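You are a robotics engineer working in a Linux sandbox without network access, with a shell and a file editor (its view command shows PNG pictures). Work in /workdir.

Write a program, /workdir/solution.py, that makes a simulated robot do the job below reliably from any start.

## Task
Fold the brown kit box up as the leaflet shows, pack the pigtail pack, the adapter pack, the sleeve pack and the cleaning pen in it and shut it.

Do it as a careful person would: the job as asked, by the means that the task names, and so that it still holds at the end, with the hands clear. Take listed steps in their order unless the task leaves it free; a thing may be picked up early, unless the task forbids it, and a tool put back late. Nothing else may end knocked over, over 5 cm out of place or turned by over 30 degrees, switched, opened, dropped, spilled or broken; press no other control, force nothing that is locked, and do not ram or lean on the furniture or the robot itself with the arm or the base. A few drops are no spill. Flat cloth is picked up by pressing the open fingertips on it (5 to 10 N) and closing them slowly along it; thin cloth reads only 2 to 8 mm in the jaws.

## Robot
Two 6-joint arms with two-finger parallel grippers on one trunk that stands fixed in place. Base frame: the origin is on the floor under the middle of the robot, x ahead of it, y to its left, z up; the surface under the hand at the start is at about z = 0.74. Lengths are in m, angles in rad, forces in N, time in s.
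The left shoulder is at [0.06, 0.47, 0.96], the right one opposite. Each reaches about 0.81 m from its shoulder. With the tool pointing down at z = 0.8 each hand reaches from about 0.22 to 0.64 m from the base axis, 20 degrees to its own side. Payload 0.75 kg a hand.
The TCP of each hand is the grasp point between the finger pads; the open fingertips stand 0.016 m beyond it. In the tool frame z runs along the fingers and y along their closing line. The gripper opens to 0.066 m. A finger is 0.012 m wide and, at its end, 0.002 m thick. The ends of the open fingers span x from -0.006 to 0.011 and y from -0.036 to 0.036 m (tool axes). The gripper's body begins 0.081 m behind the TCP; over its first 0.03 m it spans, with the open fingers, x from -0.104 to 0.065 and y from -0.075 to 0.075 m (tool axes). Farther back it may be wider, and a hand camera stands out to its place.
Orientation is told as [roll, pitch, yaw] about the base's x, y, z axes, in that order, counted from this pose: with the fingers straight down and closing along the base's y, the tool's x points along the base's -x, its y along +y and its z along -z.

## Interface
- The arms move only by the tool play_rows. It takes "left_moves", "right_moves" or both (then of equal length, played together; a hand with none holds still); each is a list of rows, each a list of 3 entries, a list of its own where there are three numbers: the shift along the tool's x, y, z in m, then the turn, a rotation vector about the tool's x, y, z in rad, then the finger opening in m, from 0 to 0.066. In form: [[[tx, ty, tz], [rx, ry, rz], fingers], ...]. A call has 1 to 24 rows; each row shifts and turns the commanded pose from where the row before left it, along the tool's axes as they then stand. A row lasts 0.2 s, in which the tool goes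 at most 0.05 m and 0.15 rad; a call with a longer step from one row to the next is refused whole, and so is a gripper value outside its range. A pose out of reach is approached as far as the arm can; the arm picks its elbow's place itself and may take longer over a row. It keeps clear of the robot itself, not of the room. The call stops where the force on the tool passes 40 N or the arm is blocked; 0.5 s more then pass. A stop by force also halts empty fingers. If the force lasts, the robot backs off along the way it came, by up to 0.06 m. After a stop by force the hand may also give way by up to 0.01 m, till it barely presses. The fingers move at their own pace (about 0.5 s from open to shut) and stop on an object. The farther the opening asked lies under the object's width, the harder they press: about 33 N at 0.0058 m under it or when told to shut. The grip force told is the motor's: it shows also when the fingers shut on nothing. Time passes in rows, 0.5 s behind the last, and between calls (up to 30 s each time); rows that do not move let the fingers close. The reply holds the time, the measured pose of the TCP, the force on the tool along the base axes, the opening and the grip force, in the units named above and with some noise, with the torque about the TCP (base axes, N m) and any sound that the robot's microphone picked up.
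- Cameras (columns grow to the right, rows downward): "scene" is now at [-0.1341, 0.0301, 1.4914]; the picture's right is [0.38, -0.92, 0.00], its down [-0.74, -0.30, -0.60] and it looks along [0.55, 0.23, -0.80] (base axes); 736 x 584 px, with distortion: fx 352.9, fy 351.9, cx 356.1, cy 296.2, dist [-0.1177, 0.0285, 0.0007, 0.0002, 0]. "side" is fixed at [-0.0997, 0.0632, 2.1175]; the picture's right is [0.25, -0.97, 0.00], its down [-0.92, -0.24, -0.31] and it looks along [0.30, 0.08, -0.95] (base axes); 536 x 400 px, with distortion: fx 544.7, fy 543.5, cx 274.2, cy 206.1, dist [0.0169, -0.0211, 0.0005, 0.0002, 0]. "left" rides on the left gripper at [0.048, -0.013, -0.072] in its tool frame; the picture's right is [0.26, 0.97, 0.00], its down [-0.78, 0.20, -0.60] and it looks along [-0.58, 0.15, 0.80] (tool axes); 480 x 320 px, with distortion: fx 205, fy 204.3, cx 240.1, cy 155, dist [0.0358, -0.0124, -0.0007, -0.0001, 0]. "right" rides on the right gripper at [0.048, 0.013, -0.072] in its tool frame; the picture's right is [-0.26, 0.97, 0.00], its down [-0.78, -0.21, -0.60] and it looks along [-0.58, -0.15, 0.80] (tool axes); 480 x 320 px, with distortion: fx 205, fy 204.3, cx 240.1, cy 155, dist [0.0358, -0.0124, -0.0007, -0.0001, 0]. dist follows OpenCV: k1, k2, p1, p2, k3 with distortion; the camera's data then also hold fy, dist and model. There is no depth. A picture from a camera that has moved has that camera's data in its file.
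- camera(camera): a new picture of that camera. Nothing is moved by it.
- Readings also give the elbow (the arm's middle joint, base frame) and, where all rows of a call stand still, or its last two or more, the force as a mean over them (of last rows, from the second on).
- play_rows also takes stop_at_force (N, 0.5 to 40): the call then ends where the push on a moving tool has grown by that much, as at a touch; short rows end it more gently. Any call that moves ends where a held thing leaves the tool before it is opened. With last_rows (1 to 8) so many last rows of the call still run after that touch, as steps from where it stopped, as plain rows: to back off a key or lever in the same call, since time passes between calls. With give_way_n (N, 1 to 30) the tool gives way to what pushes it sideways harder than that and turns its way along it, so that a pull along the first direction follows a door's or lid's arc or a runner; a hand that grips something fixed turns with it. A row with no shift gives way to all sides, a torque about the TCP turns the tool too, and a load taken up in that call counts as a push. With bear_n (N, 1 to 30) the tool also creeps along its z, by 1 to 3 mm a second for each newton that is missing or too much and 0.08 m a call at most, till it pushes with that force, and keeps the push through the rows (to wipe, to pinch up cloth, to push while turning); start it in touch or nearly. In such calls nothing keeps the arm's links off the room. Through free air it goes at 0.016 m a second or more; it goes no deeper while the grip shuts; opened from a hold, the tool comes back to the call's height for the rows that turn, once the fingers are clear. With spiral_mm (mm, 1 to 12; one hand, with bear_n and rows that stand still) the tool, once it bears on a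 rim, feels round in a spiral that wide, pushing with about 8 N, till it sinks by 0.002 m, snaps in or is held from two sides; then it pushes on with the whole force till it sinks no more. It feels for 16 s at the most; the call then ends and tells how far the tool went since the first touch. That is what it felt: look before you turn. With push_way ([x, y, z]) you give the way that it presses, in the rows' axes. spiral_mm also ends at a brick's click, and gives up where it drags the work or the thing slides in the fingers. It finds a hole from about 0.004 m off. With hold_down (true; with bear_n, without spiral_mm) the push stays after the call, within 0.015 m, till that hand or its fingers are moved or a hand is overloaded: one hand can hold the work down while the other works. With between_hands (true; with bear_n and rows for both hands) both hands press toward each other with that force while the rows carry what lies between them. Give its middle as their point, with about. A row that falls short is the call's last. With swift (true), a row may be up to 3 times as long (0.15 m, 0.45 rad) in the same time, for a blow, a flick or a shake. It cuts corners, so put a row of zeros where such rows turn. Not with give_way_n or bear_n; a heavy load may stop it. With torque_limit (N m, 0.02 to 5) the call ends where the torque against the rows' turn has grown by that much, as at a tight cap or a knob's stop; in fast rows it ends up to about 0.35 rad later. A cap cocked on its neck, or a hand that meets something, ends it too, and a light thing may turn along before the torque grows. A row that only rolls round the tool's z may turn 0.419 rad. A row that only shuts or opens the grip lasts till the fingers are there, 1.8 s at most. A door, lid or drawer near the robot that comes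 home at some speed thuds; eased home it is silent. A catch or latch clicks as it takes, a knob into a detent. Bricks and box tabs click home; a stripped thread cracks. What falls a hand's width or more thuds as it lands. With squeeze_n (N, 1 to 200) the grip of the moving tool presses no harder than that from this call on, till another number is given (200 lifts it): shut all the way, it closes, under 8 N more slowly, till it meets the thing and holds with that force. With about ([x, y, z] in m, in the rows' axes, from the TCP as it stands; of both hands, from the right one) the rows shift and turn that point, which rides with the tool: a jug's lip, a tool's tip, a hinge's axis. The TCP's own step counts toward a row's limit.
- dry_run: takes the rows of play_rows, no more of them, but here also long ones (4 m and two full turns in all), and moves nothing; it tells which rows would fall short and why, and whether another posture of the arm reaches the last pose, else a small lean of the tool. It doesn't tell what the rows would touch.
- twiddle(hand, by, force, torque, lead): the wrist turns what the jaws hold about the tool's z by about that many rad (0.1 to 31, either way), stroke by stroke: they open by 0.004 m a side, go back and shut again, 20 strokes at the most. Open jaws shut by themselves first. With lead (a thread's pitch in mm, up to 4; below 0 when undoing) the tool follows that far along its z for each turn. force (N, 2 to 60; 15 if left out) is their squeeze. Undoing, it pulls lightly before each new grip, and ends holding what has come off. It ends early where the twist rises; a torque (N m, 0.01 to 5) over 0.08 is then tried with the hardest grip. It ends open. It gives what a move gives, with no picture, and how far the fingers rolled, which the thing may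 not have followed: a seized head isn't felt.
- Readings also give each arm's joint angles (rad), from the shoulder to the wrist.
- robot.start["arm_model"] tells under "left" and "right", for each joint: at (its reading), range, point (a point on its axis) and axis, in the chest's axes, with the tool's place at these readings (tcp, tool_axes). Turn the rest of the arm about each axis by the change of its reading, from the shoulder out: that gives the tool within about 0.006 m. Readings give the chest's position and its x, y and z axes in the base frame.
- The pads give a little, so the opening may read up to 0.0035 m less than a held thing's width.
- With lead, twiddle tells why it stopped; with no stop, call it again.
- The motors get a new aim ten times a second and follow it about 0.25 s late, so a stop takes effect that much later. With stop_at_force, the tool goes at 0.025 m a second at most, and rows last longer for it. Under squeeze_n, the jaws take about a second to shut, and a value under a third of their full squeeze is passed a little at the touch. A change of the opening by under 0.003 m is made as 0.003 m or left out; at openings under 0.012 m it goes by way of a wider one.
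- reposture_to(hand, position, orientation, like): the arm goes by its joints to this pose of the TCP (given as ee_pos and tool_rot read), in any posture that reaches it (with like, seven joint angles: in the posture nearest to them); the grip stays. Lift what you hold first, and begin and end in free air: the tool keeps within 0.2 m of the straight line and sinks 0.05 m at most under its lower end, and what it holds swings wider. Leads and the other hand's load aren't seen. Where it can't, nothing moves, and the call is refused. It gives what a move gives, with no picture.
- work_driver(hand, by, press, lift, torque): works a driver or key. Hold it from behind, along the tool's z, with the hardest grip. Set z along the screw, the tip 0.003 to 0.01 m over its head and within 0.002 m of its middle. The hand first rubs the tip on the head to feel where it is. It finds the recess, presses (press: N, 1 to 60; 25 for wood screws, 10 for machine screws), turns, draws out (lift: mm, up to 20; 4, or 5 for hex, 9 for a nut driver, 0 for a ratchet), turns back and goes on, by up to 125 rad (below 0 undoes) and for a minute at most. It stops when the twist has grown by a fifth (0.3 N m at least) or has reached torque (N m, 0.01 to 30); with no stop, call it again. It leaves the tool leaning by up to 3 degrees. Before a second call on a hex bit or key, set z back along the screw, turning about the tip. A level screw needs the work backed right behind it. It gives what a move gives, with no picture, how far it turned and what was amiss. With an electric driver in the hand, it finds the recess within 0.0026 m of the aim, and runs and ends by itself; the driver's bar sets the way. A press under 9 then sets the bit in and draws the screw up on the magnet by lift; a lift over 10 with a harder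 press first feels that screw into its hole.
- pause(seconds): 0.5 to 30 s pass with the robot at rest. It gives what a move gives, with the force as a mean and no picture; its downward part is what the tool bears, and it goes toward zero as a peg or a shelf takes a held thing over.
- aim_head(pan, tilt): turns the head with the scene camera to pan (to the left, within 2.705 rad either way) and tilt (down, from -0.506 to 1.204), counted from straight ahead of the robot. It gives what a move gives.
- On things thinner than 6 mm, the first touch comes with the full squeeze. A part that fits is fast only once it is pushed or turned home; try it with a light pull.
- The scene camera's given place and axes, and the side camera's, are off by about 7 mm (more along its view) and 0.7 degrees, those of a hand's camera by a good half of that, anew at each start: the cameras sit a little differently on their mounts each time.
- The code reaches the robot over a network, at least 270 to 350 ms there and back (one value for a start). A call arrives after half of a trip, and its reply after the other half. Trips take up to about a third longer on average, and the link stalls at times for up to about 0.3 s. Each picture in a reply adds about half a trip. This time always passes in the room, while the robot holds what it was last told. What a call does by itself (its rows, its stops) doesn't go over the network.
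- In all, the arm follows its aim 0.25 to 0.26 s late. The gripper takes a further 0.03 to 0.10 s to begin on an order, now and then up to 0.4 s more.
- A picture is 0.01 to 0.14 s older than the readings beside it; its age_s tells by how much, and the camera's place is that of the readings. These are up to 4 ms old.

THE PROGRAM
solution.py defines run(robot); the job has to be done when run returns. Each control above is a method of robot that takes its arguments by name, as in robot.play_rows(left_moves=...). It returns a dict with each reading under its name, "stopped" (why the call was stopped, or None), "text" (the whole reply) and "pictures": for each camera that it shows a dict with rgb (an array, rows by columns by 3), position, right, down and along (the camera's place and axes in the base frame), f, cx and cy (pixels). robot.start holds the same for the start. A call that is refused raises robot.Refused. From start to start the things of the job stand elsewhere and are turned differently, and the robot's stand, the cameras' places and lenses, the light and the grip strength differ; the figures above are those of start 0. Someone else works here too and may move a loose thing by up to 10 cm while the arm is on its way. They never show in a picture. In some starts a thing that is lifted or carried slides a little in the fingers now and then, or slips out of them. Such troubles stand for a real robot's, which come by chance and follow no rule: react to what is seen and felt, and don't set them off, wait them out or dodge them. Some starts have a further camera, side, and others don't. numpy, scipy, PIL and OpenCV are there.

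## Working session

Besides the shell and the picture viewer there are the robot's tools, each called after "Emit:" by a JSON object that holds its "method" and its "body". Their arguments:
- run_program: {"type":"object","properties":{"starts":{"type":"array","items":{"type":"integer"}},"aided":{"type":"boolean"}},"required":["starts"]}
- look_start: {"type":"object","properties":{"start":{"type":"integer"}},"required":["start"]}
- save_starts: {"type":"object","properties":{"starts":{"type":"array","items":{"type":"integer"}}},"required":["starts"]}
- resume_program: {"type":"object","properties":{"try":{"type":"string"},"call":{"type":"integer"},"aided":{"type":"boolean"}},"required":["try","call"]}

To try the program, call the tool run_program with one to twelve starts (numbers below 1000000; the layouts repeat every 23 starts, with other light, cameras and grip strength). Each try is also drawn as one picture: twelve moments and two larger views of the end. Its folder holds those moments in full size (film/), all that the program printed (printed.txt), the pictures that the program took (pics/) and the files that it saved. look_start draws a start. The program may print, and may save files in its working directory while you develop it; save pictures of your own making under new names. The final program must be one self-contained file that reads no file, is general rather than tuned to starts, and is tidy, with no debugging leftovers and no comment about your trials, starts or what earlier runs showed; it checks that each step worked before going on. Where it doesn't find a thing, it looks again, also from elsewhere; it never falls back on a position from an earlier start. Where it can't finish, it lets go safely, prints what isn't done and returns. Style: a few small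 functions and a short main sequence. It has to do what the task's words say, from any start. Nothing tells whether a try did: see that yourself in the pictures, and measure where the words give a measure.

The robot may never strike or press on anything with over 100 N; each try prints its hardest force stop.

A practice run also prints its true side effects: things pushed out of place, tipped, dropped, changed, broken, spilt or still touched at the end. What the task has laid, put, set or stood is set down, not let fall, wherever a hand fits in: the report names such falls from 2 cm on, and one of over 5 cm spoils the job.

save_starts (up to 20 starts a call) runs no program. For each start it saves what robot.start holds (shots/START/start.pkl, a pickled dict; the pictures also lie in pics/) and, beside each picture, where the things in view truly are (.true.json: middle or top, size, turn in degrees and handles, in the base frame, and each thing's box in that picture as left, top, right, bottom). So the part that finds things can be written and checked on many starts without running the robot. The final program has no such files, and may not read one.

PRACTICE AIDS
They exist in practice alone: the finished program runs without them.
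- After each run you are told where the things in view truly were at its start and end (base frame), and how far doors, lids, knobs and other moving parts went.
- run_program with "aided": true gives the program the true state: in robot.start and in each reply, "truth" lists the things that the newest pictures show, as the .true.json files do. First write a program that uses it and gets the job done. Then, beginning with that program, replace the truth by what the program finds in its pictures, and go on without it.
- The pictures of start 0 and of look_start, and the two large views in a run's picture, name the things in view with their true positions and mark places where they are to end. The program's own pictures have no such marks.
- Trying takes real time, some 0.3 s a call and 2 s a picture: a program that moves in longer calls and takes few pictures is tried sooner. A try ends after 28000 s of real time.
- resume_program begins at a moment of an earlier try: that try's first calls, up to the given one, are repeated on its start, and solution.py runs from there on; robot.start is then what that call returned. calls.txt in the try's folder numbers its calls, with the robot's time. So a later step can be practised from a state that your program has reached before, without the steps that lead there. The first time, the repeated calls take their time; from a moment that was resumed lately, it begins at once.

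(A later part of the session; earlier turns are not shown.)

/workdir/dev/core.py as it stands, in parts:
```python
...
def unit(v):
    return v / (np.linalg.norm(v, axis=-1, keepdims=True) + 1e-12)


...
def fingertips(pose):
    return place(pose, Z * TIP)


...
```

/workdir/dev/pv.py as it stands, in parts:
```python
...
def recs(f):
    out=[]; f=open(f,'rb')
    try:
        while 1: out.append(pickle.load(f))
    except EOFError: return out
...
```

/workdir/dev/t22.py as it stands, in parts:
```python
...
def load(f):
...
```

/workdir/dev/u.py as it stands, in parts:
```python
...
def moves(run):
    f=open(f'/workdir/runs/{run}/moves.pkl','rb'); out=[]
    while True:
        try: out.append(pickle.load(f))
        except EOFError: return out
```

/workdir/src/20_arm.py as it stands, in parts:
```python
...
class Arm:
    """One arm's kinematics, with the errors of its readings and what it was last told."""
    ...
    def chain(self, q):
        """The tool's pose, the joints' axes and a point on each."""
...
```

```bash
cd /workdir/dev; cat t18.py | head -40; cat > t29.py <<'E'
"""slides: the way, the lag after the first move and at the end, in radial and tangential parts"""
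import sys,re
from pv import *
for p in sys.argv[1:]:
  for d in sorted(glob.glob('/workdir/runs/%s*'%p)):
    r=pickle.load(open(d+'/far_side.pkl','rb')); arms={}
    for s in r['arms']:
        a=C.Arm.__new__(C.Arm); a.__dict__.update(s); arms[a.name]=a
    M=recs(d+'/moves.pkl')
    for k in range(2,len(M)-1):
      for n,A in arms.items():
        a,b,c=(M[k+i]['arms'][n] for i in (-1,0,1))
        if M[k+1]['n'].get(n+'_moves') in (4,5,6,7,8) and 1.5<np.linalg.norm(b['push'][:2])<5.2 and b['push'][2]<-8 and c['push'][2]<-8 and not c['push'][:2].any() and not M[k]['stopped']:
            tip=lambda q:C.fingertips(A.chain(q+A.offset)[0]); rad=C.unit((tip(b['q'])-A.points[0])*(1,1,0)); B=np.array([rad,np.cross(C.Z,rad)])*1000
            e=lambda s:(B@(tip(s['aim'])-tip(s['q']))).round().astype(int)
            if n=='right' and len(M[k]['n'])==1: print(d[-3:],'%4d'%M[k]['t'],n[0],'way',(B@(tip(b['aim'])-tip(a['aim']))).round().astype(int),'before',e(a),'lag',e(b),'end',e(c),'Fz %d %d %d'%(a['force'][2],b['force'][2],c['force'][2]),'S' if M[k+1]['stopped'] else '')
E
python3 t29.py 122_start16[2-79] | tr -s ' ' | paste - - | head -34
```

```text
"""slides: asked and gone"""
from pv import *
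np.set_printoptions(precision=0,suppress=True)
rows=[]
for d in sorted(sum((glob.glob('/workdir/runs/%s*'%p) for p in sys.argv[1:]),[])):
    M=recs(d+'/moves.pkl'); L=[r for r in recs(d+'/looks.pkl') if r['arm'] is None and r['truth']]
    def true(r):
        for t in r['truth']:
            if t['name']=='brown kit box': return np.array(t['centre'][:2])
    steps=[(float(l.split()[-1]),l.split()[1]) for l in open(d+'/log.txt') if l.startswith('saved') and 'None' not in l]
    last=None
    for a,b in zip(L,L[1:]):
        ms=[(i,m) for i,m in enumerate(M) if (a['t'] or 0)<m['t']<=(b['t'] or 0)]
        if not ms or true(a) is None or true(b) is None: continue
        i,m=ms[-1]
        if np.abs(m['box']-b['box']).max()<1e-6 or len(m['n'])!=1: continue
        n=list(m['n'])[0][:-6]; 
        if m['arms'][n]['push'][2]>-3: continue
        j=i
        while M[j-1]['n'].get(n+'_moves')==24: j-=1
        ask=(b['box']-m['box'])[:2,3]*1e3; u=ask/np.linalg.norm(ask); tip=lambda m:C.place(m['arms'][n]['pose'],C.Z*C.TIP)[:2]*1e3
        went=tip(m)-tip(M[j-1]); st=[s for t,s in steps if t<m['t']][-1]
        rows.append((n[0],np.linalg.norm(ask),went@u-np.linalg.norm(ask),np.cross(u,went),(true(b)-true(a))@u*1e3-np.linalg.norm(ask),np.degrees(np.arctan2(u[1],u[0])),-m['arms'][n]['push'][2],M[j-1]['arms'][n]['force'][2],st,d[-3:],m['t'],j-1<ms[0][0]))
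pickle.dump(rows,open('slides.pkl','wb'))
for hand in 'lr':
  for again in (False,True):
    for lo,hi in ((0,15),(15,30),(30,70),(70,400)):
        R=np.array([r[1:8] for r in rows if r[0]==hand and lo<=r[1]<hi and r[-1]==again])
        if len(R): print(hand,'again' if again else 'fresh',lo,hi,len(R),'tip over',np.percentile(R[:,1],(0,10,50,90,100)),'aside',np.percentile(abs(R[:,2]),(50,90)),'box over',np.percentile(R[:,3],(0,10,50,90,100)))
for r in rows:
    if r[2]>12: print(r[0],np.array(r[1:8]),*r[8:])
162 156 r way [-4 12] before [4 4] lag [ 4 11] end [3 3] Fz 5 7 24 	162 227 r way [ 26 -47] before [5 3] lag [ 5 -22] end [9 1] Fz 25 26 11 
162 231 r way [ 7 -10] before [9 1] lag [ 9 -6] end [ 6 -3] Fz 11 26 10 	162 257 r way [ 2 -15] before [ 13 -17] lag [ 8 -27] end [ 7 -23] Fz 21 31 15 
162 307 r way [-29 26] before [2 1] lag [4 5] end [6 2] Fz 18 7 22 	162 311 r way [-4 12] before [6 1] lag [6 8] end [5 2] Fz 22 7 24 
162 1133 r way [ 16 -27] before [1 1] lag [ 6 -19] end [ 7 -5] Fz 24 29 13 	162 1138 r way [ 7 -8] before [ 7 -5] lag [ 8 -10] end [ 4 -8] Fz 13 31 14 
162 1209 r way [-6 9] before [-1 1] lag [0 6] end [7 3] Fz 20 8 2 	163 189 r way [6 8] before [5 3] lag [ 9 10] end [7 4] Fz 25 27 10 
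163 279 r way [ 3 -19] before [ 6 -1] lag [ 9 -19] end [ 12 -10] Fz 23 26 11 	163 283 r way [ 9 -10] before [12 -9] lag [ 10 -14] end [ 10 -12] Fz 11 30 11 
163 313 r way [0 0] before [ 14 -32] lag [ 10 -27] end [ 10 -27] Fz 0 29 14 	163 368 r way [-34 44] before [3 1] lag [7 0] end [ 7 -1] Fz 16 6 11 
163 394 r way [-9 9] before [ 3 -1] lag [4 2] end [ 6 -1] Fz 11 4 25 	163 549 r way [ 1 -9] before [ 2 -1] lag [ 3 -9] end [ 5 -7] Fz 14 22 4 
163 553 r way [ 4 -7] before [ 5 -7] lag [ 6 -11] end [ 3 -7] Fz 4 22 5 	163 672 r way [ 12 -14] before [ 6 -1] lag [ 5 -9] end [ 4 -5] Fz 10 23 5 
163 676 r way [ 1 -8] before [ 5 -5] lag [ 5 -12] end [ 6 -9] Fz 5 22 5 	163 793 r way [-13 26] before [ 2 -1] lag [4 5] end [ 5 -3] Fz 17 6 24 
164 122 r way [6 8] before [2 3] lag [3 9] end [2 5] Fz 19 24 6 	164 195 r way [ 28 -42] before [3 3] lag [ 6 -19] end [7 1] Fz 23 27 12 
164 288 r way [-25 25] before [1 1] lag [4 7] end [5 4] Fz 17 7 23 	164 925 r way [ 14 -12] before [1 0] lag [ 6 -9] end [ 5 -4] Fz 23 31 14 
164 930 r way [ 6 -5] before [ 5 -4] lag [ 7 -7] end [ 6 -5] Fz 14 32 13 	166 108 r way [-1 8] before [4 3] lag [5 8] end [ 5 -2] Fz 5 6 14 
166 180 r way [ 28 -47] before [4 7] lag [ 5 -18] end [7 4] Fz 24 24 10 	166 185 r way [ 7 -10] before [7 5] lag [ 5 -3] end [6 0] Fz 10 25 11 
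166 304 r way [-13 12] before [ 1 -1] lag [9 8] end [8 4] Fz 24 14 29 	166 394 r way [-33 36] before [1 1] lag [4 4] end [5 1] Fz 19 7 25 
166 473 r way [-5 23] before [ 6 11] lag [ 4 12] end [4 7] Fz 10 9 17 	167 297 r way [0 0] before [ 7 -32] lag [ 7 -32] end [ 10 -22] Fz 0 22 10 
167 367 r way [-30 41] before [5 0] lag [ 8 -1] end [ 9 -2] Fz 15 5 10 	167 406 r way [-9 9] before [ 3 -1] lag [7 1] end [6 0] Fz 15 6 21 
169 199 r way [ 29 -45] before [4 2] lag [ 7 -21] end [8 1] Fz 23 25 10 	169 250 r way [0 0] before [ 8 -35] lag [ 7 -33] end [ 8 -23] Fz 1 24 9 
169 319 r way [-31 41] before [4 0] lag [ 6 -2] end [ 6 -3] Fz 17 6 9 	169 956 r way [0 0] before [ 15 -29] lag [ 8 -24] end [ 6 -5] Fz 0 25 8 
169 1017 r way [-12 2] before [ 4 -5] lag [10 -6] end [10 -6] Fz 24 14 14 	169 1021 r way [ 9 -2] before [10 -6] lag [ 9 -7] end [ 8 -6] Fz 14 30 12 
169 1094 r way [-10 16] before [ 0 -1] lag [1 3] end [ 4 -2] Fz 23 7 18 	
```

```bash
cd /workdir; ls; wc -l src/*; cp -r src old/src_122; cat src/59_moves.py src/60_fold.py
```

```text
dev
mk.py
old
pics
runs
shots
solution.py
src
start0
   56 src/05_debug.py
  101 src/10_geom.py
  263 src/20_arm.py
   53 src/30_view.py
  142 src/40_blank.py
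  139 src/45_box.py
   57 src/50_survey.py
  132 src/55_items.py
   81 src/58_room.py
  164 src/59_moves.py
  177 src/60_fold.py
  154 src/65_front.py
  208 src/70_pack.py
  152 src/75_close.py
   40 src/80_main.py
 1919 total


# ---------------------------------------------------------------- moves about the box (lengths in mm, angles in degrees)

def spot(base, point, rotation, side=0.0):
    """The tool pose with the fingertips, or a point aside of them, at a point of a frame."""
    return base @ tip_at(np.divide(point, 1000), rotation, side / 1000)


def pushing(pose, base, force, grip=None):
    return Mark(pose, base[:3, :3] @ force, grip)


def raised(pose, height):
    """The pose straight above, with the fingertips at least so high over the table."""
    return frame(pose[:3, :3], pose[:3, 3] + Z * max(0, TABLE + height / 1000 - place(pose, Z * TIP)[2]))


def handy(arm, *poses):
    """The spin, none or half a turn, with which the wrist does not roll to its end in some poses."""
    rolls = [np.pi if q is None else abs(q[5]) for q in map(arm.posture, poses)]
    return 180 * (max(rolls) > 2.85)


def work(rig, arm, marks, step, **options):
    """Take one hand through marks, by so many mm a row."""
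    if not rig.move({arm: marks}, step / 1000, **options):
        raise Failed(f"the {arm.name} hand was stopped: {rig.reply['stopped']}")


def set_grip(rig, arm, opening, squeeze=200):
    arm.grip = min(opening / 1000, OPEN)
    rig.move({arm: [Mark(arm.goal, arm.push)]}, wait=2 if squeeze == 200 else 8, squeeze_n=squeeze)


def let_go(rig, arm):
    """Ease off what a hand presses on."""
    if arm.push.any():
        work(rig, arm, [arm.goal, frame(position=0.01 * Z) @ arm.goal], 5)


def hop(rig, arm, pose, grip, height=85):
    """Go up, over and down to a pose."""
    let_go(rig, arm)
    rig.go(arm, raised(arm.goal, height))
    rig.go(arm, raised(pose, height), grip=grip)
    work(rig, arm, [pose], 16)
    arm.learn()


def backed(pose, distance):
    return pose @ frame(position=-distance * Z)


def release(rig, arm, grip):
    """Stop pushing, open the fingers and draw them back."""
    if arm.push.any():
        work(rig, arm, [arm.goal], 5)
    set_grip(rig, arm, 1000 * grip)
    rig.go(arm, backed(arm.goal, 0.025), raised(backed(arm.goal, 0.025), 90), step=0.02)


def aside(rig, arm):
    """Take a hand out of the way."""
    let_go(rig, arm)
    if np.linalg.norm(between(arm.goal, parked(arm))) > 0.05:
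        rig.go(arm, raised(arm.goal, 110), parked(arm))


def withdraw(rig):
    """Let go and take both hands away, last the one that holds the box down."""
    for arm in sorted(rig.arms, key=lambda arm: -arm.push[2]):
        with suppress(Failed, rig.robot.Refused):
            if arm.goal[2, 3] < TABLE + 0.12:
                release(rig, arm, arm.width + 0.02 * (arm.width > 0.001))
        with suppress(Failed, rig.robot.Refused):
            aside(rig, arm)


def other(rig, arm):
    return rig.left if arm is rig.right else rig.right


class Hold(NamedTuple):
    """Where and how a hand presses the box on the table with shut fingertips."""
    hand: str
    point: tuple
    rotation: np.ndarray
    force: float = 20

    def on(self, rig):
        return getattr(rig, self.hand), spot(np.eye(4), self.point, self.rotation), 0

    def pose(self, rig, box):
        """The tool's pose for a pose of the box, in another attitude where the hand has no room."""
        tip = place(box, np.divide(self.point, 1000))
        rotation = reaching(rig, getattr(rig, self.hand), [tip], box[:3, :3] @ self.rotation)
        if rotation is None:
            raise Failed(f"the {self.hand} hand does not reach the box")
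        return tip_at(tip, rotation)


def press(rig, arm, pose, force):
    """Press down at a pose; the second half of the force is set by what the first half reads."""
    work(rig, arm, [Mark(pose, arm.push), Mark(pose, -force / 2 * Z)], 4, wait=1)
    more = np.clip(force + 4 - arm.force[2], -4, force / 2 + 2)
    work(rig, arm, [Mark(pose, arm.push - more * Z)], 4)
    debug('   pressed', arm.name, force, round(more, 1), arm.force)


def hold(rig, how):
    """Press on the box, after a last look from just above whether it is still there."""
    arm = getattr(rig, how.hand)
    for _ in range(3):
        hop(rig, arm, frame(position=0.014 * Z) @ how.pose(rig, rig.box), 0, max(85, how.point[2] + 50))
        if locate(rig) < 0.015:
            return press(rig, arm, spot(rig.box, how.point, rig.box[:3, :3].T @ arm.goal[:3, :3]), how.force)
    raise Failed("the box does not stay in its place")


def brace(rig, arm, base, force=7):
    """Let a hand that presses on the card lean against a push that will come toward a crease."""
    work(rig, arm, [Mark(arm.goal, arm.push[2] * Z + force * base[:3, 0])], 4, wait=1)
    work(rig, arm, [Mark(arm.goal, arm.push + np.clip(0.7 * (arm.force[2] - 24), -4, 6) * Z)], 4)


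def slide(rig, holds, target):
    """Draw the box to a pose with the hands that press on it, each led against the table's friction and then by what it still lags."""
    way, paths, lags = between(rig.box, target), {}, {}
    parts = np.linspace(0, 1, 2 + int((np.linalg.norm(way[3:]) + 0.25 * abs(way[2])) / 0.008))
    for how in holds:
        arm = getattr(rig, how.hand)
        tips = np.array([fingertips(rig.box @ nudge(way * part) @ np.linalg.solve(rig.box, arm.goal)) for part in parts])
        turning = between(arm.goal, how.pose(rig, target))[:3]
        poses = [tip_at(tip, arm.goal[:3, :3] @ turn(turning * part)) for tip, part in zip(tips, parts)]
        leads = np.interp(len(parts), (4, 16), (0.12, 0.25)) * how.force * unit(np.gradient(tips, axis=0))
        paths[arm] = [Mark(pose, lead + arm.push[2] * Z) for pose, lead in zip(poses, leads)]
        lags[arm] = tips[0] - fingertips(arm.pose), unit(leads[-1])
    rig.move(paths, 0.012, wait=1)
    for arm, (before, ahead) in lags.items():
        lag = (fingertips(arm.goal) - fingertips(arm.pose) - before) @ ahead
        debug('   lag', arm.name, round(1000 * lag))
        paths[arm] = [Mark(frame(position=min(lag + 0.004, 0.05) * ahead) @ arm.goal, arm.push)] * 3 + [Mark(arm.goal, arm.push[2] * Z)]
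    rig.move(paths, 0.012)
    rig.box = target


def bring(rig, site, holder, helper=None, within=0.007):
    """Slide the box to a site and keep hold of it there. It takes a second hand to turn it."""
    arm, rig.site, rig.holder = getattr(rig, holder.hand), site, holder
    for _ in range(4):
        if not arm.push.any() or np.linalg.norm(1000 * place(np.linalg.solve(rig.box, arm.pose), Z * TIP) - holder.point) > 12:
            hold(rig, holder)
        target = station(rig, site, helper is not None)
        if abs(between(rig.box, target)[2]) > np.radians(4):
            hold(rig, helper)
            slide(rig, [holder, helper], target)
            aside(rig, other(rig, arm))
        elif off_site(rig, site) > within:
            slide(rig, [holder], station(rig, site))
        else:
            return
        locate(rig)
    require(off_site(rig, site) < 0.02, "the box could not be slid")


# ---------------------------------------------------------------- folding a panel that lies flat

def crease_frame(box, name, along=0):
    """The frame on the table under a flat panel's hinge, with x across the panel."""
    _, point, bearing, _ = PANELS[name]
    return box @ frame(turn(Z * np.radians(bearing)), np.r_[point, 0] / 1000) @ frame(position=Y * along / 1000)


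def sprung_back(angle):
    """The angle that a crease keeps after it was bent to an angle."""
    return 0.57 * (angle - 11)


def finger(base, attitude, x, z, lean=5, push=(0, 0, 0), grip=56, outer=1):
    """The mark for the outer (or the inner) fingertip at a point of a crease's frame, leant from an attitude toward the hinge."""
    rotation = turn(Y * np.radians(lean)) @ attitude
    return pushing(spot(base, (x, 0, z), rotation, outer * grip / 2 * np.sign(rotation[0, 1])), base, push, grip / 1000)


def at_edge(arm, name, width, spin, along=0):
    """What a site has to leave room for if a panel is to be lifted there."""
    return arm, finger(crease_frame(np.eye(4), name, along), tool(spin), width + 8, 0).pose, 0.056, 11


def stroke(rig, arm, base, attitude, lean, width, angle, force, push):
    """Bear on a panel's edge with one finger and carry it up without a halt. Tells whether the finger still feels it."""
    mark, outside = partial(finger, base, attitude, lean=lean), arm.goal
    seat = [mark(width, -0.5, push=(-part * force, 0, -3)) for part in (0, 1)]
    work(rig, arm, [Mark(frame(position=-0.0125 * Z) @ outside, -3 * Z), *seat], 4, wait=1)
    shift = np.clip(1000 * (place(arm.pose, Z * TIP) - place(arm.goal, Z * TIP)) @ base[:3, 0] + 1.5, -10, 0)
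    snap(rig, 'seated gf %.1f shift %.1f' % (arm.grip_force, shift), arm, base, ())
    arc = np.linspace(0, angle, angle // 4)[1:]
    work(rig, arm, [mark(width * cos(a) + shift, width * sin(a), push=(-np.interp(a, (22, 36), (force, push)), 0, 0)) for a in arc], 8)
    kept = arm.grip_force > 0.6
    snap(rig, 'lifted gf %.1f' % arm.grip_force, arm, base, ())
    work(rig, arm, [mark(width * cos(angle) + shift, width * sin(angle)), frame(position=Z * (width * sin(angle) - 12) / 1000) @ outside, outside], 10)
    return kept


def lift(rig, arm, name, width, attitude, along=0, angle=44, lean=5, clear=9, push=6):
    """Lift a panel's edge so that its crease sets a little; the other hand holds the box down."""
    for force in (10.7, 11, 12, 12, 14, 14):
        brace(rig, other(rig, arm), crease_frame(rig.box, name))
        locate(rig)
        base = crease_frame(rig.box, name, along)
        hop(rig, arm, finger(base, attitude, width + clear, 12, lean).pose, 0.056)
        if stroke(rig, arm, base, attitude, lean, width, angle, force, push):
            return snap(rig, 'set', arm, base)
        rig.go(arm, raised(arm.goal, 85))
        locate(rig)
        bring(rig, rig.site, rig.holder, within=0.01)
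    raise Failed(f"the {name} could not be lifted")


def push_over(rig, arm, base, width, attitude, angle, leans):
    """Get a finger under a lifted panel and push it round its hinge. Tells whether the finger felt it when about upright."""
    mark = partial(finger, base, attitude)

    def under(a, force=3):
        radius = width - min(0.3 * a, 11)
        x, z = radius * cos(a) + 1.5 * sin(a), 1.5 + radius * sin(a) - 1.5 * cos(a)
        push = -force * sin(a) - np.interp(a, (30, 60), (6, 0)) * (force > 0), 0, force * cos(a) * (a > 10)
        return mark(x, max(z, 3), np.interp(a, (0, angle), leans), push)

    angles = np.linspace(0, angle, angle // 8)
    arc, upright = [under(a) for a in angles], np.sum(angles + leans[1] < 125)
    work(rig, arm, [mark(width + 10, 3, leans[0]), mark(width, 2, leans[0], (0, 0, -2))] + arc[:upright], 8, wait=1)
    felt = arm.grip_force > 0.35
    snap(rig, 'upright gf %.1f' % arm.grip_force, arm, base, ())
    if felt:
        work(rig, arm, arc[upright:] + [under(angle, 9)] * (angle > 160), 8, wait=1)
    snap(rig, 'folded gf %.1f' % arm.grip_force, arm, base)
    start = angle if felt else angles[upright - 1]
    work(rig, arm, [under(a, 0) for a in np.linspace(start, 0.5 * angle, 6)] + [mark(width * cos(0.5 * angle) + 22, width - 8, leans[0])], 12)
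    return felt


def fold(rig, arm, name, width, spin, angle, along=(0, 0), roll=0, leans=(8, 8)):
    """Lift a flat panel at one place along its crease, and push it over at another."""
    def pushed():
        return push_over(rig, arm, crease_frame(rig.box, name, along[1]), width, tool(spin + half, roll, -spin), angle, leans)

    ajar, half = name in rig.folds, handy(arm, finger(crease_frame(rig.box, name), tool(spin), width, 0).pose)
    if ajar:
        hop(rig, arm, finger(crease_frame(rig.box, name, along[1]), tool(spin + half), width + 10, 12).pose, 0.056)
    if not (ajar and pushed()):
        lift(rig, arm, name, width, tool(spin + half), along[0])
        rig.folds[name] = 20
        require(pushed(), f"the {name} slipped off the finger")
    rig.folds[name] = sprung_back(angle)
    aside(rig, arm)
    snap(rig, name, arm)


# ---------------------------------------------------------------- sides and ears

FRONT_END = Hold("right", (0, -178, 6), tool(-10, 38, 80), 16)
FLOOR_FRONT = Hold("right", (0, -72, 6), tool(-10, 38, 80))
FLOOR_BACK = Hold("left", (0, 72, 6), tool(-20, 38, -110))
BACK_WALL = Hold("left", (70, 120, 6), tool(0, 20, -90), 14)


def rear_hold(rig, site):
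    """The left hand's hold behind the tray: on the lid, but nearer where the lid is or will be under the robot's platform."""
    boxes = rig.box, station(rig, site, True)
    free = [point for point in ((0, 230, 6), (55, 190, 6)) if all(place(box, np.divide(point, 1000))[0] > 0.25 for box in boxes)]
    return Hold("left", free[0] if free else (55, 125, 6), tool(0, 25, -90), 14)


def side_site(rig, end):
    """Where a side is raised: by the left hand, or else by the right where only that has room."""
    s, x = ENDS[end], 0.372 - 0.027 * ENDS[end]
    usual = Site(x, 0.195, [at_edge(rig.left, end + " side", 53, 90 * s, 20 * s), FLOOR_FRONT.on(rig)])
    swapped = Site(x, 0.195, [at_edge(rig.right, end + " side", 68, -90 * s, -20 * s), FLOOR_BACK.on(rig)])
    return max(usual, swapped, key=lambda site: min(site.room(rig, station(rig, site, True)), 0))


def place_blank(rig):
    bring(rig, side_site(rig, "far"), FRONT_END, BACK_WALL)


def raise_side(rig, end):
    site = side_site(rig, end)
    arm = site.hands[0][0]
    s, holds = (ENDS[end], (FLOOR_FRONT, rear_hold(rig, site))) if arm is rig.left else (-ENDS[end], (FLOOR_BACK, FRONT_END))
    aside(rig, arm)
    bring(rig, site, *holds)
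    fold(rig, arm, end + " side", 53.2, 90 * s, 132, (-20 * s, 20 * s))


def fold_ear(rig, arm, sx, sy, angle):
    """Sweep an ear round with one finger, then squeeze it toward its side so that it stays in."""
    def behind(a, upright, gap, grip, half=0):
        up, inward = np.array([sx * cos(upright), 0, sin(upright)]), np.array([-sx * sin(upright), 0, cos(upright)])
        way, back = cos(a) * sy * Y + sin(a) * inward, sin(a) * sy * Y - cos(a) * inward
        point = np.array([sx * 91.5, sy * 88.2, 1.5]) + 26 * up + 35 * way + gap * back
        return Mark(spot(rig.box, point, tool(sx * sy * min(a * 2 / 3, 90) + half), cos(half) * sy * grip / 2), grip=grip / 1000)

    half = handy(arm, *(behind(a, 72, 9, 40).pose for a in np.linspace(0, angle, 8)))
    hop(rig, arm, behind(0, 72, 33, 66, half).pose, OPEN)
    stages = np.array([(0, 72, 16, 66), (90, 72, 9, 62), (135, 78, 4, 40), (150, 86, 3, 26), (168, 90, 2, 13)])
    sweep = [behind(a, *(np.interp(a, stages[:, 0], s) for s in stages.T[1:]), half) for a in np.linspace(0, angle, angle // 11)]
    rig.move({arm: sweep}, 0.009, wait=1)
    snap(rig, 'ear', arm)
    work(rig, arm, [sweep[-3], raised(sweep[-3].pose, 70)], 8)


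def ear_shows(rig, view, name):
    """Whether an ear's top edge draws a line over the floor, as it does once the ear is folded in."""
    edge = np.array([(143, y, 1.5) for y in range(105, 128, 2)]) * (*np.sign(PANELS[name][1]), 1) / 1000
    light, contrasts = np.log(view.colour.sum(2) + 30), []
    for angle in range(50, 106, 3):
        pixels = view.project(place(panel_poses(rig.box, {**rig.folds, name: angle})[name], edge))
        across = np.arange(-2, 2.1, 0.5)[:, None] * unit(pixels[-1] - pixels[0])[::-1] * (1, -1)
        contrasts.append(np.median(np.ptp(sample(light, pixels[:, None] + across), axis=1)))
    debug('   ear', name, round(max(contrasts), 2))
    return max(contrasts) > 0.35


def fold_ears(rig):
    ears = {f"{end} {part} ear": angle for part, angle in (("front", 122), ("back", 170)) for end in ENDS}
    for name, angle in ears.items():
        sx, sy = np.sign(PANELS[name][1])
        site = Site(0.36, 0.195, [FRONT_END.on(rig), (rig.left, spot(np.eye(4), (131 * sx, 90 * sy, 20), tool()), OPEN)])
        if off_site(rig, site) > 0.02 or rig.holder is not FRONT_END or not rig.right.push.any():
            aside(rig, rig.left)
            bring(rig, site, FRONT_END, rear_hold(rig, site))
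        locate(rig)
        fold_ear(rig, rig.left, sx, sy, angle)
        rig.folds[name] = sprung_back(angle)
    withdraw(rig)
    snap(rig, 'ears', rig.left)
    locate(rig)
    view = rig.look()
    require(all(ear_shows(rig, view, name) for name in ears), "an ear is not folded in")
```

```bash
cd /workdir; cat src/20_arm.py src/65_front.py src/80_main.py
```

```text
# ---------------------------------------------------------------- arms

JOINTS = [0, 1, 3, 4, 5, 6]
SLACK = np.array([2.9, 11.3, 7.3, 2.5, 3.5, 2]) * 1e-3  # how far each joint trails its command
STIFFNESS = np.array([43, 265, 227, 78, 37, 10.4])  # N m per rad
FIRM = 12  # beyond this downward push, in N, a change of the push takes up no more slack
PLATFORM = (0.175, 0.85)  # the x and z within which the robot's own platform lies


def hand_points(poses, grip):
    """The outermost points of the fingers, the gripper's body and the wrist at tool poses."""
    hand = np.array([(x, s * y, z) for s in (-1, 1) for x, y, z in (
        (0, grip / 2 + 0.002, TIP), (0, grip / 2 + 0.031, -0.033), (0.03, grip / 2 + 0.037, -0.06), (-0.03, grip / 2 + 0.037, -0.06),
        (0, 0.08, -0.08), (0.065, 0.03, -0.08), (-0.104, 0.03, -0.08), (0, 0.04, -0.2))])
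    return hand @ np.swapaxes(poses[..., :3, :3], -1, -2) + poses[..., None, :3, 3]


def stop_row(reply):
    """How many rows of a stopped call were played to their end."""
    found = re.search(r"row (\d+)", reply["stopped"])
    return int(found.group(1)) - 1 if found else 0


class Mark(NamedTuple):
    """A true tool pose, the force that the fingertips are to put on things there, and the opening."""
    pose: np.ndarray
    push: np.ndarray = np.zeros(3)
    grip: float = None

    def toward(self, other, part):
        step = between(self.pose, other.pose)
        grip = None if other.grip is None else self.grip + (other.grip - self.grip) * part
        return Mark(self.pose @ nudge(step * part), self.push + (other.push - self.push) * part, grip)


class Arm:
    """One arm's kinematics, with the errors of its readings and what it was last told."""

    def __init__(self, name, reading):
        model = reading["arm_model"][name]
        chest = np.array(reading["chest position"])
        self.name = name
        self.axes = unit(np.array(model["axis"])[JOINTS])
        self.points = np.array(model["point"])[JOINTS] + chest
        self.rest = np.array(model["at"])[JOINTS]
        self.limits = np.array(model["range"])[JOINTS]
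        self.home = frame(turn(turn_of(np.transpose(model["tool_axes"]))), model["tcp"] + chest)
        self.offset, self.bias = np.zeros((2, 6))
        self.grip = OPEN
        self.read(reading)
        self.mount = np.linalg.solve(self.read_pose, camera_pose(reading["pictures"][name]))
        self.restart()

    def chain(self, q):
        """The tool's pose, the joints' axes and a point on each."""
        pose, axes, points = np.eye(4), [], []
        for axis, point, angle in zip(self.axes, self.points, q - self.rest):
            axes.append(pose[:3, :3] @ axis)
            points.append(place(pose, point))
            pose = pose @ hinge(axis, point, angle)
        return pose @ self.home, np.array(axes), np.array(points)

    def solve(self, pose, q):
        """The joint angles near q for a tool pose, or None."""
        for _ in range(40):
            now, axes, points = self.chain(q)
            miss = np.r_[turn_of(pose[:3, :3] @ now[:3, :3].T), pose[:3, 3] - now[:3, 3]]
            if np.abs(miss).max() < 2e-5:
                return q
            jac = np.c_[axes, np.cross(axes, now[:3, 3] - points)].T
            step = np.linalg.solve(jac.T @ jac + 1e-6 * np.eye(6), jac.T @ miss)
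            q = q + step * min(1, 0.4 / np.abs(step).max())
        return None

    def read(self, reading):
        rotation = Rotation.from_euler("xyz", reading[self.name + "_tool_rot"]).as_matrix()
        self.read_pose = frame(rotation @ tool(), reading[self.name + "_ee_pos"])
        self.q = np.array(reading[self.name + "_joint angles"])[JOINTS]
        finer = self.solve(self.read_pose, self.q)
        if finer is not None and np.abs(finer - self.q).max() < 0.02:
            self.q = finer
        self.force = np.array(reading[self.name + "_force"])
        self.width, self.grip_force = reading[self.name + "_grip_width"], reading[self.name + "_grip_force"]

    def restart(self):
        """The commanded pose is the measured one: at the start and after a stop."""
        self.slack, self.bend, self.lead = np.zeros((3, 6))
        self.push = np.zeros(3)
        self.catch_up()

    def catch_up(self):
        """Reckon the commanded pose from the measured one."""
        self.command, self.aim = self.chain(self.q + self.lead)[0], self.q

    def learn(self):
        """At rest in free air, what the joints fall short by tells how much more to lead them."""
        self.bias = self.bias + 0.3 * np.clip(self.aim - self.q, -0.025, 0.025)

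    @property
    def pose(self):
        """Where the tool truly is."""
        return self.chain(self.q + self.offset)[0]

    @property
    def goal(self):
        """Where the tool is meant to be."""
        return self.chain(self.aim + self.offset)[0]

    def within_limits(self, q):
        return q is not None and np.all(np.abs(q - self.offset - self.limits.mean(1)) < np.ptp(self.limits, axis=1) / 2 - 0.04)

    def posture(self, pose):
        """The true joint angles for a tool pose with the wrist unflipped, or None."""
        for spin in (0, 2, -2):
            q = self.solve(pose, np.r_[self.rest[:3], 0, 1.2, spin])
            if q is not None:
                q[5] = (q[5] + np.pi) % (2 * np.pi) - np.pi
                if self.within_limits(q) and q[4] > 0.15:
                    return q
        return None

    def at_ease(self, pose):
        """Whether a pose is reached with the wrist neither stretched out nor rolled to its end."""
        q = self.posture(pose)
        return q is not None and q[4] > 0.2 and abs(q[5]) < 2.7

    def plan(self, marks, step):
        """Joint readings, pushes and openings, row by row, on straight lines through marks."""
        last, q, path = Mark(self.goal, self.push, self.grip), self.aim + self.offset, []
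        for mark in marks:
            mark = mark if isinstance(mark, Mark) else Mark(mark)
            mark = mark._replace(grip=last.grip if mark.grip is None else mark.grip)
            leg = self.straight(q, last, mark, step) or [(joints, mark.push, mark.grip) for joints in self.swing(q, mark.pose)]
            last, q = mark, leg[-1][0]
            path += [(joints - self.offset, push, grip) for joints, push, grip in leg]
        return path

    def straight(self, q, start, end, step):
        """The rows from one mark to the next, or None where the joints can't follow or the turn is wide."""
        turning, shift = np.linalg.norm(between(start.pose, end.pose).reshape(2, 3), axis=1)
        count, leg = 1 + int(max(shift / step, turning / min(0.12, 16 * step), np.linalg.norm(end.push - start.push) / 3.1)), []
        for part in np.arange(1, count + 1) / count:
            now = start.toward(end, part)
            q = self.solve(now.pose, q)
            if turning > 1.5 or not self.within_limits(q):
                return None
            leg.append((q, now.push, now.grip))
        return leg

    def swing(self, q, pose):
        """Rows for a wide turn in free air: it goes by the joints, so that the wrist turns the right way round, and arches a little."""
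        def arched(part):
            joints = q + part * (end - q)
            over = self.chain(joints)[0]
            over[2, 3] = max(over[2, 3], np.interp(part, (0, 1), heights) + 0.025 * np.sin(np.pi * part))
            higher = self.solve(over, joints)
            return higher if self.within_limits(higher) else joints

        end = self.posture(pose)
        heights = [self.chain(q)[0][2, 3], pose[2, 3]]
        if end is None or min(heights) < TABLE + 0.075:
            raise Failed(f"the {self.name} hand does not reach {pose[:3, 3].round(3)}")
        poses = [self.chain(arched(part))[0] for part in np.linspace(0, 1, 9)]
        steps = np.array([between(a, b) for a, b in zip(poses, poses[1:])])
        count = 1 + int(8 * np.linalg.norm(steps.reshape(-1, 2, 3) / [[0.13], [0.038]], axis=2).max())
        return [arched(part) for part in np.arange(1, count + 1) / count]

    def row(self, q, push, grip):
        """The row that takes the joints to q, led by their slack, by the shoulder's sag and by what a push bends them."""
        pose, axes, points = self.chain(q)
        levers = np.cross(axes, place(pose, Z * TIP) - points)
        bend = levers @ push / STIFFNESS
        self.slack = np.clip(self.slack + (q - self.aim + (bend - self.bend) * (push[2] > -FIRM)) / 0.003, -1, 1)
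        self.bend, self.push, self.grip = bend, push, grip
        self.lead = bend + self.slack * SLACK + self.bias
        reach = np.linalg.norm(place(pose, Z * -0.1)[:2] - points[1, :2])
        self.lead[1] += (reach - 0.37) * (0.03 * self.slack[1] - 0.047) - 0.003
        command = self.chain(q + self.lead)[0]
        nearest = min((x for x, _, z in hand_points(command, grip) if z < PLATFORM[1]), default=1)
        command[0, 3] += max(0, min(PLATFORM[0] + 0.005 - nearest, pose[0, 3] - command[0, 3] + 0.01))
        step = between(self.command, command)
        step *= min(1, 0.049 / (np.linalg.norm(step[3:]) + 1e-9), 0.149 / (np.linalg.norm(step[:3]) + 1e-9))
        self.command, self.aim = self.command @ nudge(step), q
        return [step[3:].tolist(), step[:3].tolist(), float(self.grip)]


class Rig:
    """The robot: its two arms, its cameras and what is known of the box."""

    def __init__(self, robot):
        self.robot = robot
        self.left, self.right = self.arms = [Arm(name, robot.start) for name in ("left", "right")]
        self.head_error = np.eye(4)
        self.box, self.folds = on_table(0.35, 0.15, 0), {"back wall": 0, "lid": 0}
        self.leaflet, self.edges, self.items, self.packed = None, None, {}, set()
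        self.site = self.holder = None
        self.heard = ""

    def note(self, reply):
        self.reply = reply
        self.heard += reply["text"]
        for arm in self.arms:
            arm.read(reply)
        return reply

    def move(self, paths, step=0.035, wait=0, **options):
        """Take each arm through its poses. Tells whether the way was gone without a stop."""
        plans = {arm: arm.plan(marks, step) for arm, marks in paths.items()}
        count = max(map(len, plans.values())) + wait
        for first in range(0, count, 24):
            rows = {arm.name + "_moves": [arm.row(*plan[min(k, len(plan) - 1)]) for k in range(first, min(first + 24, count))]
                    for arm, plan in plans.items()}
            reply = self.note(self.robot.play_rows(**rows, **options))
            log(self, rows, options)
            if reply["stopped"]:
                return self.resume({arm: plan[min(first + stop_row(reply), len(plan) - 1):] for arm, plan in plans.items()}, step, wait)
            if "out of reach" in reply["text"]:
                self.regain(plans)
                self.reply = reply
                return False
        return True

    def resume(self, rest, step, wait):
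        """A stop slackens both arms, so a hand that held presses again. If the stop came from a press, the move goes on with a lighter one."""
        reply = self.reply
        eased = [arm for arm in self.arms if arm.name + " hand" in reply["stopped"] and arm.push[2] < (-FIRM if arm in rest else 0)]
        holding = {arm: [(arm.aim, arm.push, arm.grip)] for arm in self.arms if arm not in rest and arm.push.any()}
        for arm in self.arms:
            arm.restart()
        holding, rest = ({arm: [Mark(arm.chain(q + arm.offset)[0], push * (0.85 if arm in eased else 1), grip) for q, push, grip in plan]
                          for arm, plan in plans.items()} for plans in (holding, rest))
        if holding:
            self.move(holding, 0.004)
        self.reply = reply
        return bool(eased) and self.move(rest, 1.5 * step, wait)

    def regain(self, moved):
        """After a row that fell short, only free air tells where the command is."""
        for arm in moved:
            arm.catch_up()
        if any(arm.push.any() for arm in moved):
            self.move({arm: [arm.goal, frame(position=0.05 * Z) @ arm.goal] for arm in moved}, 0.01, wait=2)
            self.regain(moved)

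    def go(self, arm, *poses, grip=None, step=0.035, wait=0):
        """Move one arm through free air, where it shows if the robot has taken back the command after an overload."""
        arm.grip = arm.grip if grip is None else grip
        if not self.move({arm: poses}, step, wait):
            raise Failed(f"the {arm.name} hand was stopped on its way: {self.reply['stopped']}")
        if np.linalg.norm((arm.pose - arm.goal)[:3, 3]) > 0.017:
            debug('   out of step', arm.name, (arm.pose - arm.goal)[:3, 3])
            arm.catch_up()

    def look(self, arm=None):
        """A picture from a hand, or from the head."""
        name = arm.name if arm else "scene"
        reply = self.robot.camera(camera=name)
        picture, self.heard = reply["pictures"][name], self.heard + reply["text"]
        view = View(picture, arm.pose @ arm.mount if arm else camera_pose(picture) @ self.head_error, arm)
        log_look(self, reply, view)
        return view


# ---------------------------------------------------------------- the front wall

FLOOR = Hold("left", (0, 10, 6), tool(0, 30, -90))
TRAY = {"near side": 90, "far side": 90, "near front ear": 90, "far front ear": 90, "front wall": 90, "wall top": 90, "inner wall": 90}


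def on_side(end):
    return spot(np.eye(4), (ENDS[end] * 91.5, 30, 22), tool(90, 15, -90))


def front_site(rig):
    front = [(rig.right, finger(crease_frame(np.eye(4), "wall top"), tool(90), x, 0, lean).pose, 0.056) for x, lean in ((70, 52), (-40, 52))]
    return Site(0.36, 0.19, [FLOOR.on(rig), at_edge(rig.right, "wall top", 57, 90), *front, *((rig.left, on_side(end), OPEN) for end in ENDS)])


def lift_inner_wall(rig):
    """Lift the inner wall till it stays ajar; the three panels in a row give way, so it takes a firm push."""
    for push in (7, 10, 12):
        bring(rig, front_site(rig), FLOOR, None if "wall top" in rig.folds else FRONT_END, 0.012)
        lift(rig, rig.right, "wall top", 57, tool(90), angle=48, push=push)
        rig.go(rig.right, finger(crease_frame(rig.box, "wall top"), tool(90), 80, 25, 52))
        locate(rig, {"wall top": 10}, {"wall top": 35})
        if rig.folds["wall top"] > 7:
            return
    raise Failed("the inner wall does not stay lifted")


def bend_root(rig):
    """Reach under the lifted inner wall and push its root over."""
    right = rig.right
    mark = partial(finger, crease_frame(rig.box, "wall top", -15), tool(90), lean=52)

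    def at_root(a, force):
        radius = np.interp(a, (30, 115), (18, 23))
        return mark(radius * cos(a), radius * sin(a), push=(-force * sin(a), 0, force * cos(a)))

    work(rig, right, [mark(66, 4), mark(40, 4), mark(22, 7)], 8)
    snap(rig, 'under gf %.1f' % right.grip_force, right, mark.args[0])
    work(rig, right, [at_root(a, 9) for a in range(30, 101, 10)], 4, wait=1)
    snap(rig, 'root gf %.1f' % right.grip_force, right, mark.args[0])
    work(rig, right, [at_root(100, 0), mark(15, 22), mark(60, 25)], 8)


def crease_wall_top(rig):
    """Lift the inner wall and push it over close to its root, so that the narrow wall top takes the fold."""
    left, right = rig.arms
    lift_inner_wall(rig)
    let_go(rig, left)
    rig.go(left, spot(rig.box, (20, -126, 16), tool(0, 42, -90)))
    press(rig, left, spot(rig.box, (20, -126, 5), tool(0, 42, -90)), 20)
    bend_root(rig)
    aside(rig, right)
    snap(rig, 'creased', left)
    locate(rig, *({"wall top": angle} for angle in (10, 35, 60)))
    require(rig.folds["wall top"] > 45, "the wall top is not creased")


def pin(rig, x=1.5, z=47, grip=13, push=(0, 0, 0)):
    """The mark for the right hand with one finger outside the upright front wall and the other over its top."""
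    return finger(crease_frame(rig.box, "front wall", -15), tool(90), x, z, 58, push, grip)


def front_angle(rig):
    """Look how far the front wall stands up."""
    locate(rig, *({"front wall": angle} for angle in (0, 22, 48)))
    return rig.folds["front wall"]


def raise_front(rig):
    """Push the front wall upright, open the fingers over its top and pin that in their V."""
    right = rig.right

    def mark(x, z, a=0):
        return finger(crease_frame(rig.box, "front wall", -15), tool(90), x, z, 50 + a / 11, (-a / 20, 0, 0), max(0, a - 56))

    if front_angle(rig) < 8:
        lift(rig, right, "front wall", 56, tool(90), -15, lean=30, clear=36)
    hop(rig, right, mark(95, 22).pose, 0, 100)
    require(front_angle(rig) >= 8, "the front wall does not stay lifted")
    arc = [mark(42 * cos(a) + 1.5 * sin(a), 1.5 + 42 * sin(a) - 1.5 * cos(a), a) for a in range(10, 91, 10)]
    work(rig, right, [mark(64, 4)] + arc, 8, wait=1)
    snap(rig, 'raised', right)
    work(rig, right, [pin(rig, 1.5, 44, 22, (-3, 0, 0)), pin(rig, push=(-2, 0, -9))], 5, wait=1)
    snap(rig, 'pinned gf %.1f' % right.grip_force, right)
    require(right.width < 0.02 and right.grip_force > 1.5, "the front wall is not pinned")


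def pinch_side(rig, end):
    """Stand a side upright between the fingers, so that its ear drops behind the front wall."""
    left, pose = rig.left, rig.box @ on_side(end)
    hop(rig, left, pose @ frame(tool(handy(left, pose)) @ tool()), OPEN)
    work(rig, left, [Mark(left.goal, grip=0)], 4, wait=3)
    require(0.001 < left.width < 0.006, f"the {end} side is not between the fingers")
    set_grip(rig, left, 30)
    snap(rig, 'side', rig.right)


def roll_in(rig):
    """Roll the inner wall over the ears with one finger."""
    base = crease_frame(rig.box, "front wall", 45)

    def on_inner_wall(b, grip, force=3.5, gap=0):
        r = np.interp(b, (0, 60), (40, 44))
        x, z = -6.9 - r * cos(b) - (1.5 + gap) * sin(b), 54.5 - r * sin(b) + (1.5 + gap) * cos(b)
        return finger(base, tool(90), x, z, np.interp(b, (0, 60), (-30, -22)), (force * sin(b), 0, -force * cos(b) - 1), grip, -1)

    hop(rig, rig.left, on_inner_wall(0, 58, 0, 20).pose, 0.058, 100)
    work(rig, rig.left, [on_inner_wall(b, 58) for b in (0, 15, 30, 45)] + [on_inner_wall(64, 44)], 6)
    snap(rig, '64', rig.left, base)


def squeeze_wall(rig):
    """Squeeze the double wall shut; where its tabs stick on the floor, lifting it a little frees them."""
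    left, pose = rig.left, rig.left.pose
    for up in (-2, 4, 8):
        work(rig, left, [Mark(pose, up * Z, 0.01)], 3, wait=3)
        debug('   squeezed', up, left.width, left.grip_force)
        if left.width < 0.02:
            break
    work(rig, left, [Mark(pose, -3 * Z)], 3)
    require(left.width < 0.02, "the inner wall does not go in")
    work(rig, left, [Mark(left.pose, -4 * Z, left.width)], 3, wait=1)
    rig.box = rig.box @ frame(position=Y * (place(np.linalg.solve(rig.box, left.pose), Z * TIP)[1] + 0.0905))
    snap(rig, 'eased gf %.1f' % left.grip_force, left)


def click_in(rig):
    """Hold the double wall shut with the left hand and press its top with the right, till the tabs click into the floor."""
    right = rig.right
    for force in (20, 24, 24):
        work(rig, right, [pin(rig), pin(rig, 7, 50, 26)], 5)
        squeeze_wall(rig)
        work(rig, right, [pin(rig, grip=20, push=(-3, 0, 0)), pin(rig, push=(-3, 0, -force))], 5, wait=2)
        snap(rig, 'pressed', right)
        if "click" in rig.heard:
            break


def lock_front(rig):
    """Raise the front wall, roll the inner wall in and press its tabs into the floor."""
    bring(rig, front_site(rig), FLOOR, within=0.012)
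    raise_front(rig)
    for end in ENDS:
        pinch_side(rig, end)
    roll_in(rig)
    click_in(rig)
    withdraw(rig)
    snap(rig, 'rolled', rig.left)
    rig.folds.update(TRAY)
    locate(rig, {"front wall": 90}, {"front wall": 50})
    require(rig.folds["front wall"] > 75, "the front wall does not stay up")
    rig.folds.update(TRAY)


# ---------------------------------------------------------------- the job

STEPS = {
    "find the blank": survey,
    "make room": clear_table,
    "place the blank": place_blank,
    "raise the far side": partial(raise_side, end="far"),
    "raise the near side": partial(raise_side, end="near"),
    "fold the ears in": fold_ears,
    "crease the wall top": crease_wall_top,
    "lock the front wall": lock_front,
    "pack the items": pack,
    "fold the flap": fold_flap,
    "fold the far wing": partial(fold_wing, end="far"),
    "fold the near wing": partial(fold_wing, end="near"),
    "raise the lid": lift_lid,
    "shut the box": shut}


def attempt(rig, name):
    """Try a step a few times, with the hands taken away in between. Tells whether it worked."""
    for _ in range(4):
        try:
            STEPS[name](rig)
            return True
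        except (Failed, rig.robot.Refused) as fault:
            debug('FAILED', name, fault, __import__('traceback').format_exc()[-400:] if 'stopped' in str(fault) else '')
            print(f"Could not {name}: {fault}.")
            withdraw(rig)
    return False


def run(robot):
    rig, names = Rig(robot), list(STEPS)
    for k, name in enumerate(names):
        if not attempt(rig, name):
            return print("Not done:", ", ".join(names[k:]))
    print("The box is folded, packed and shut.")
```

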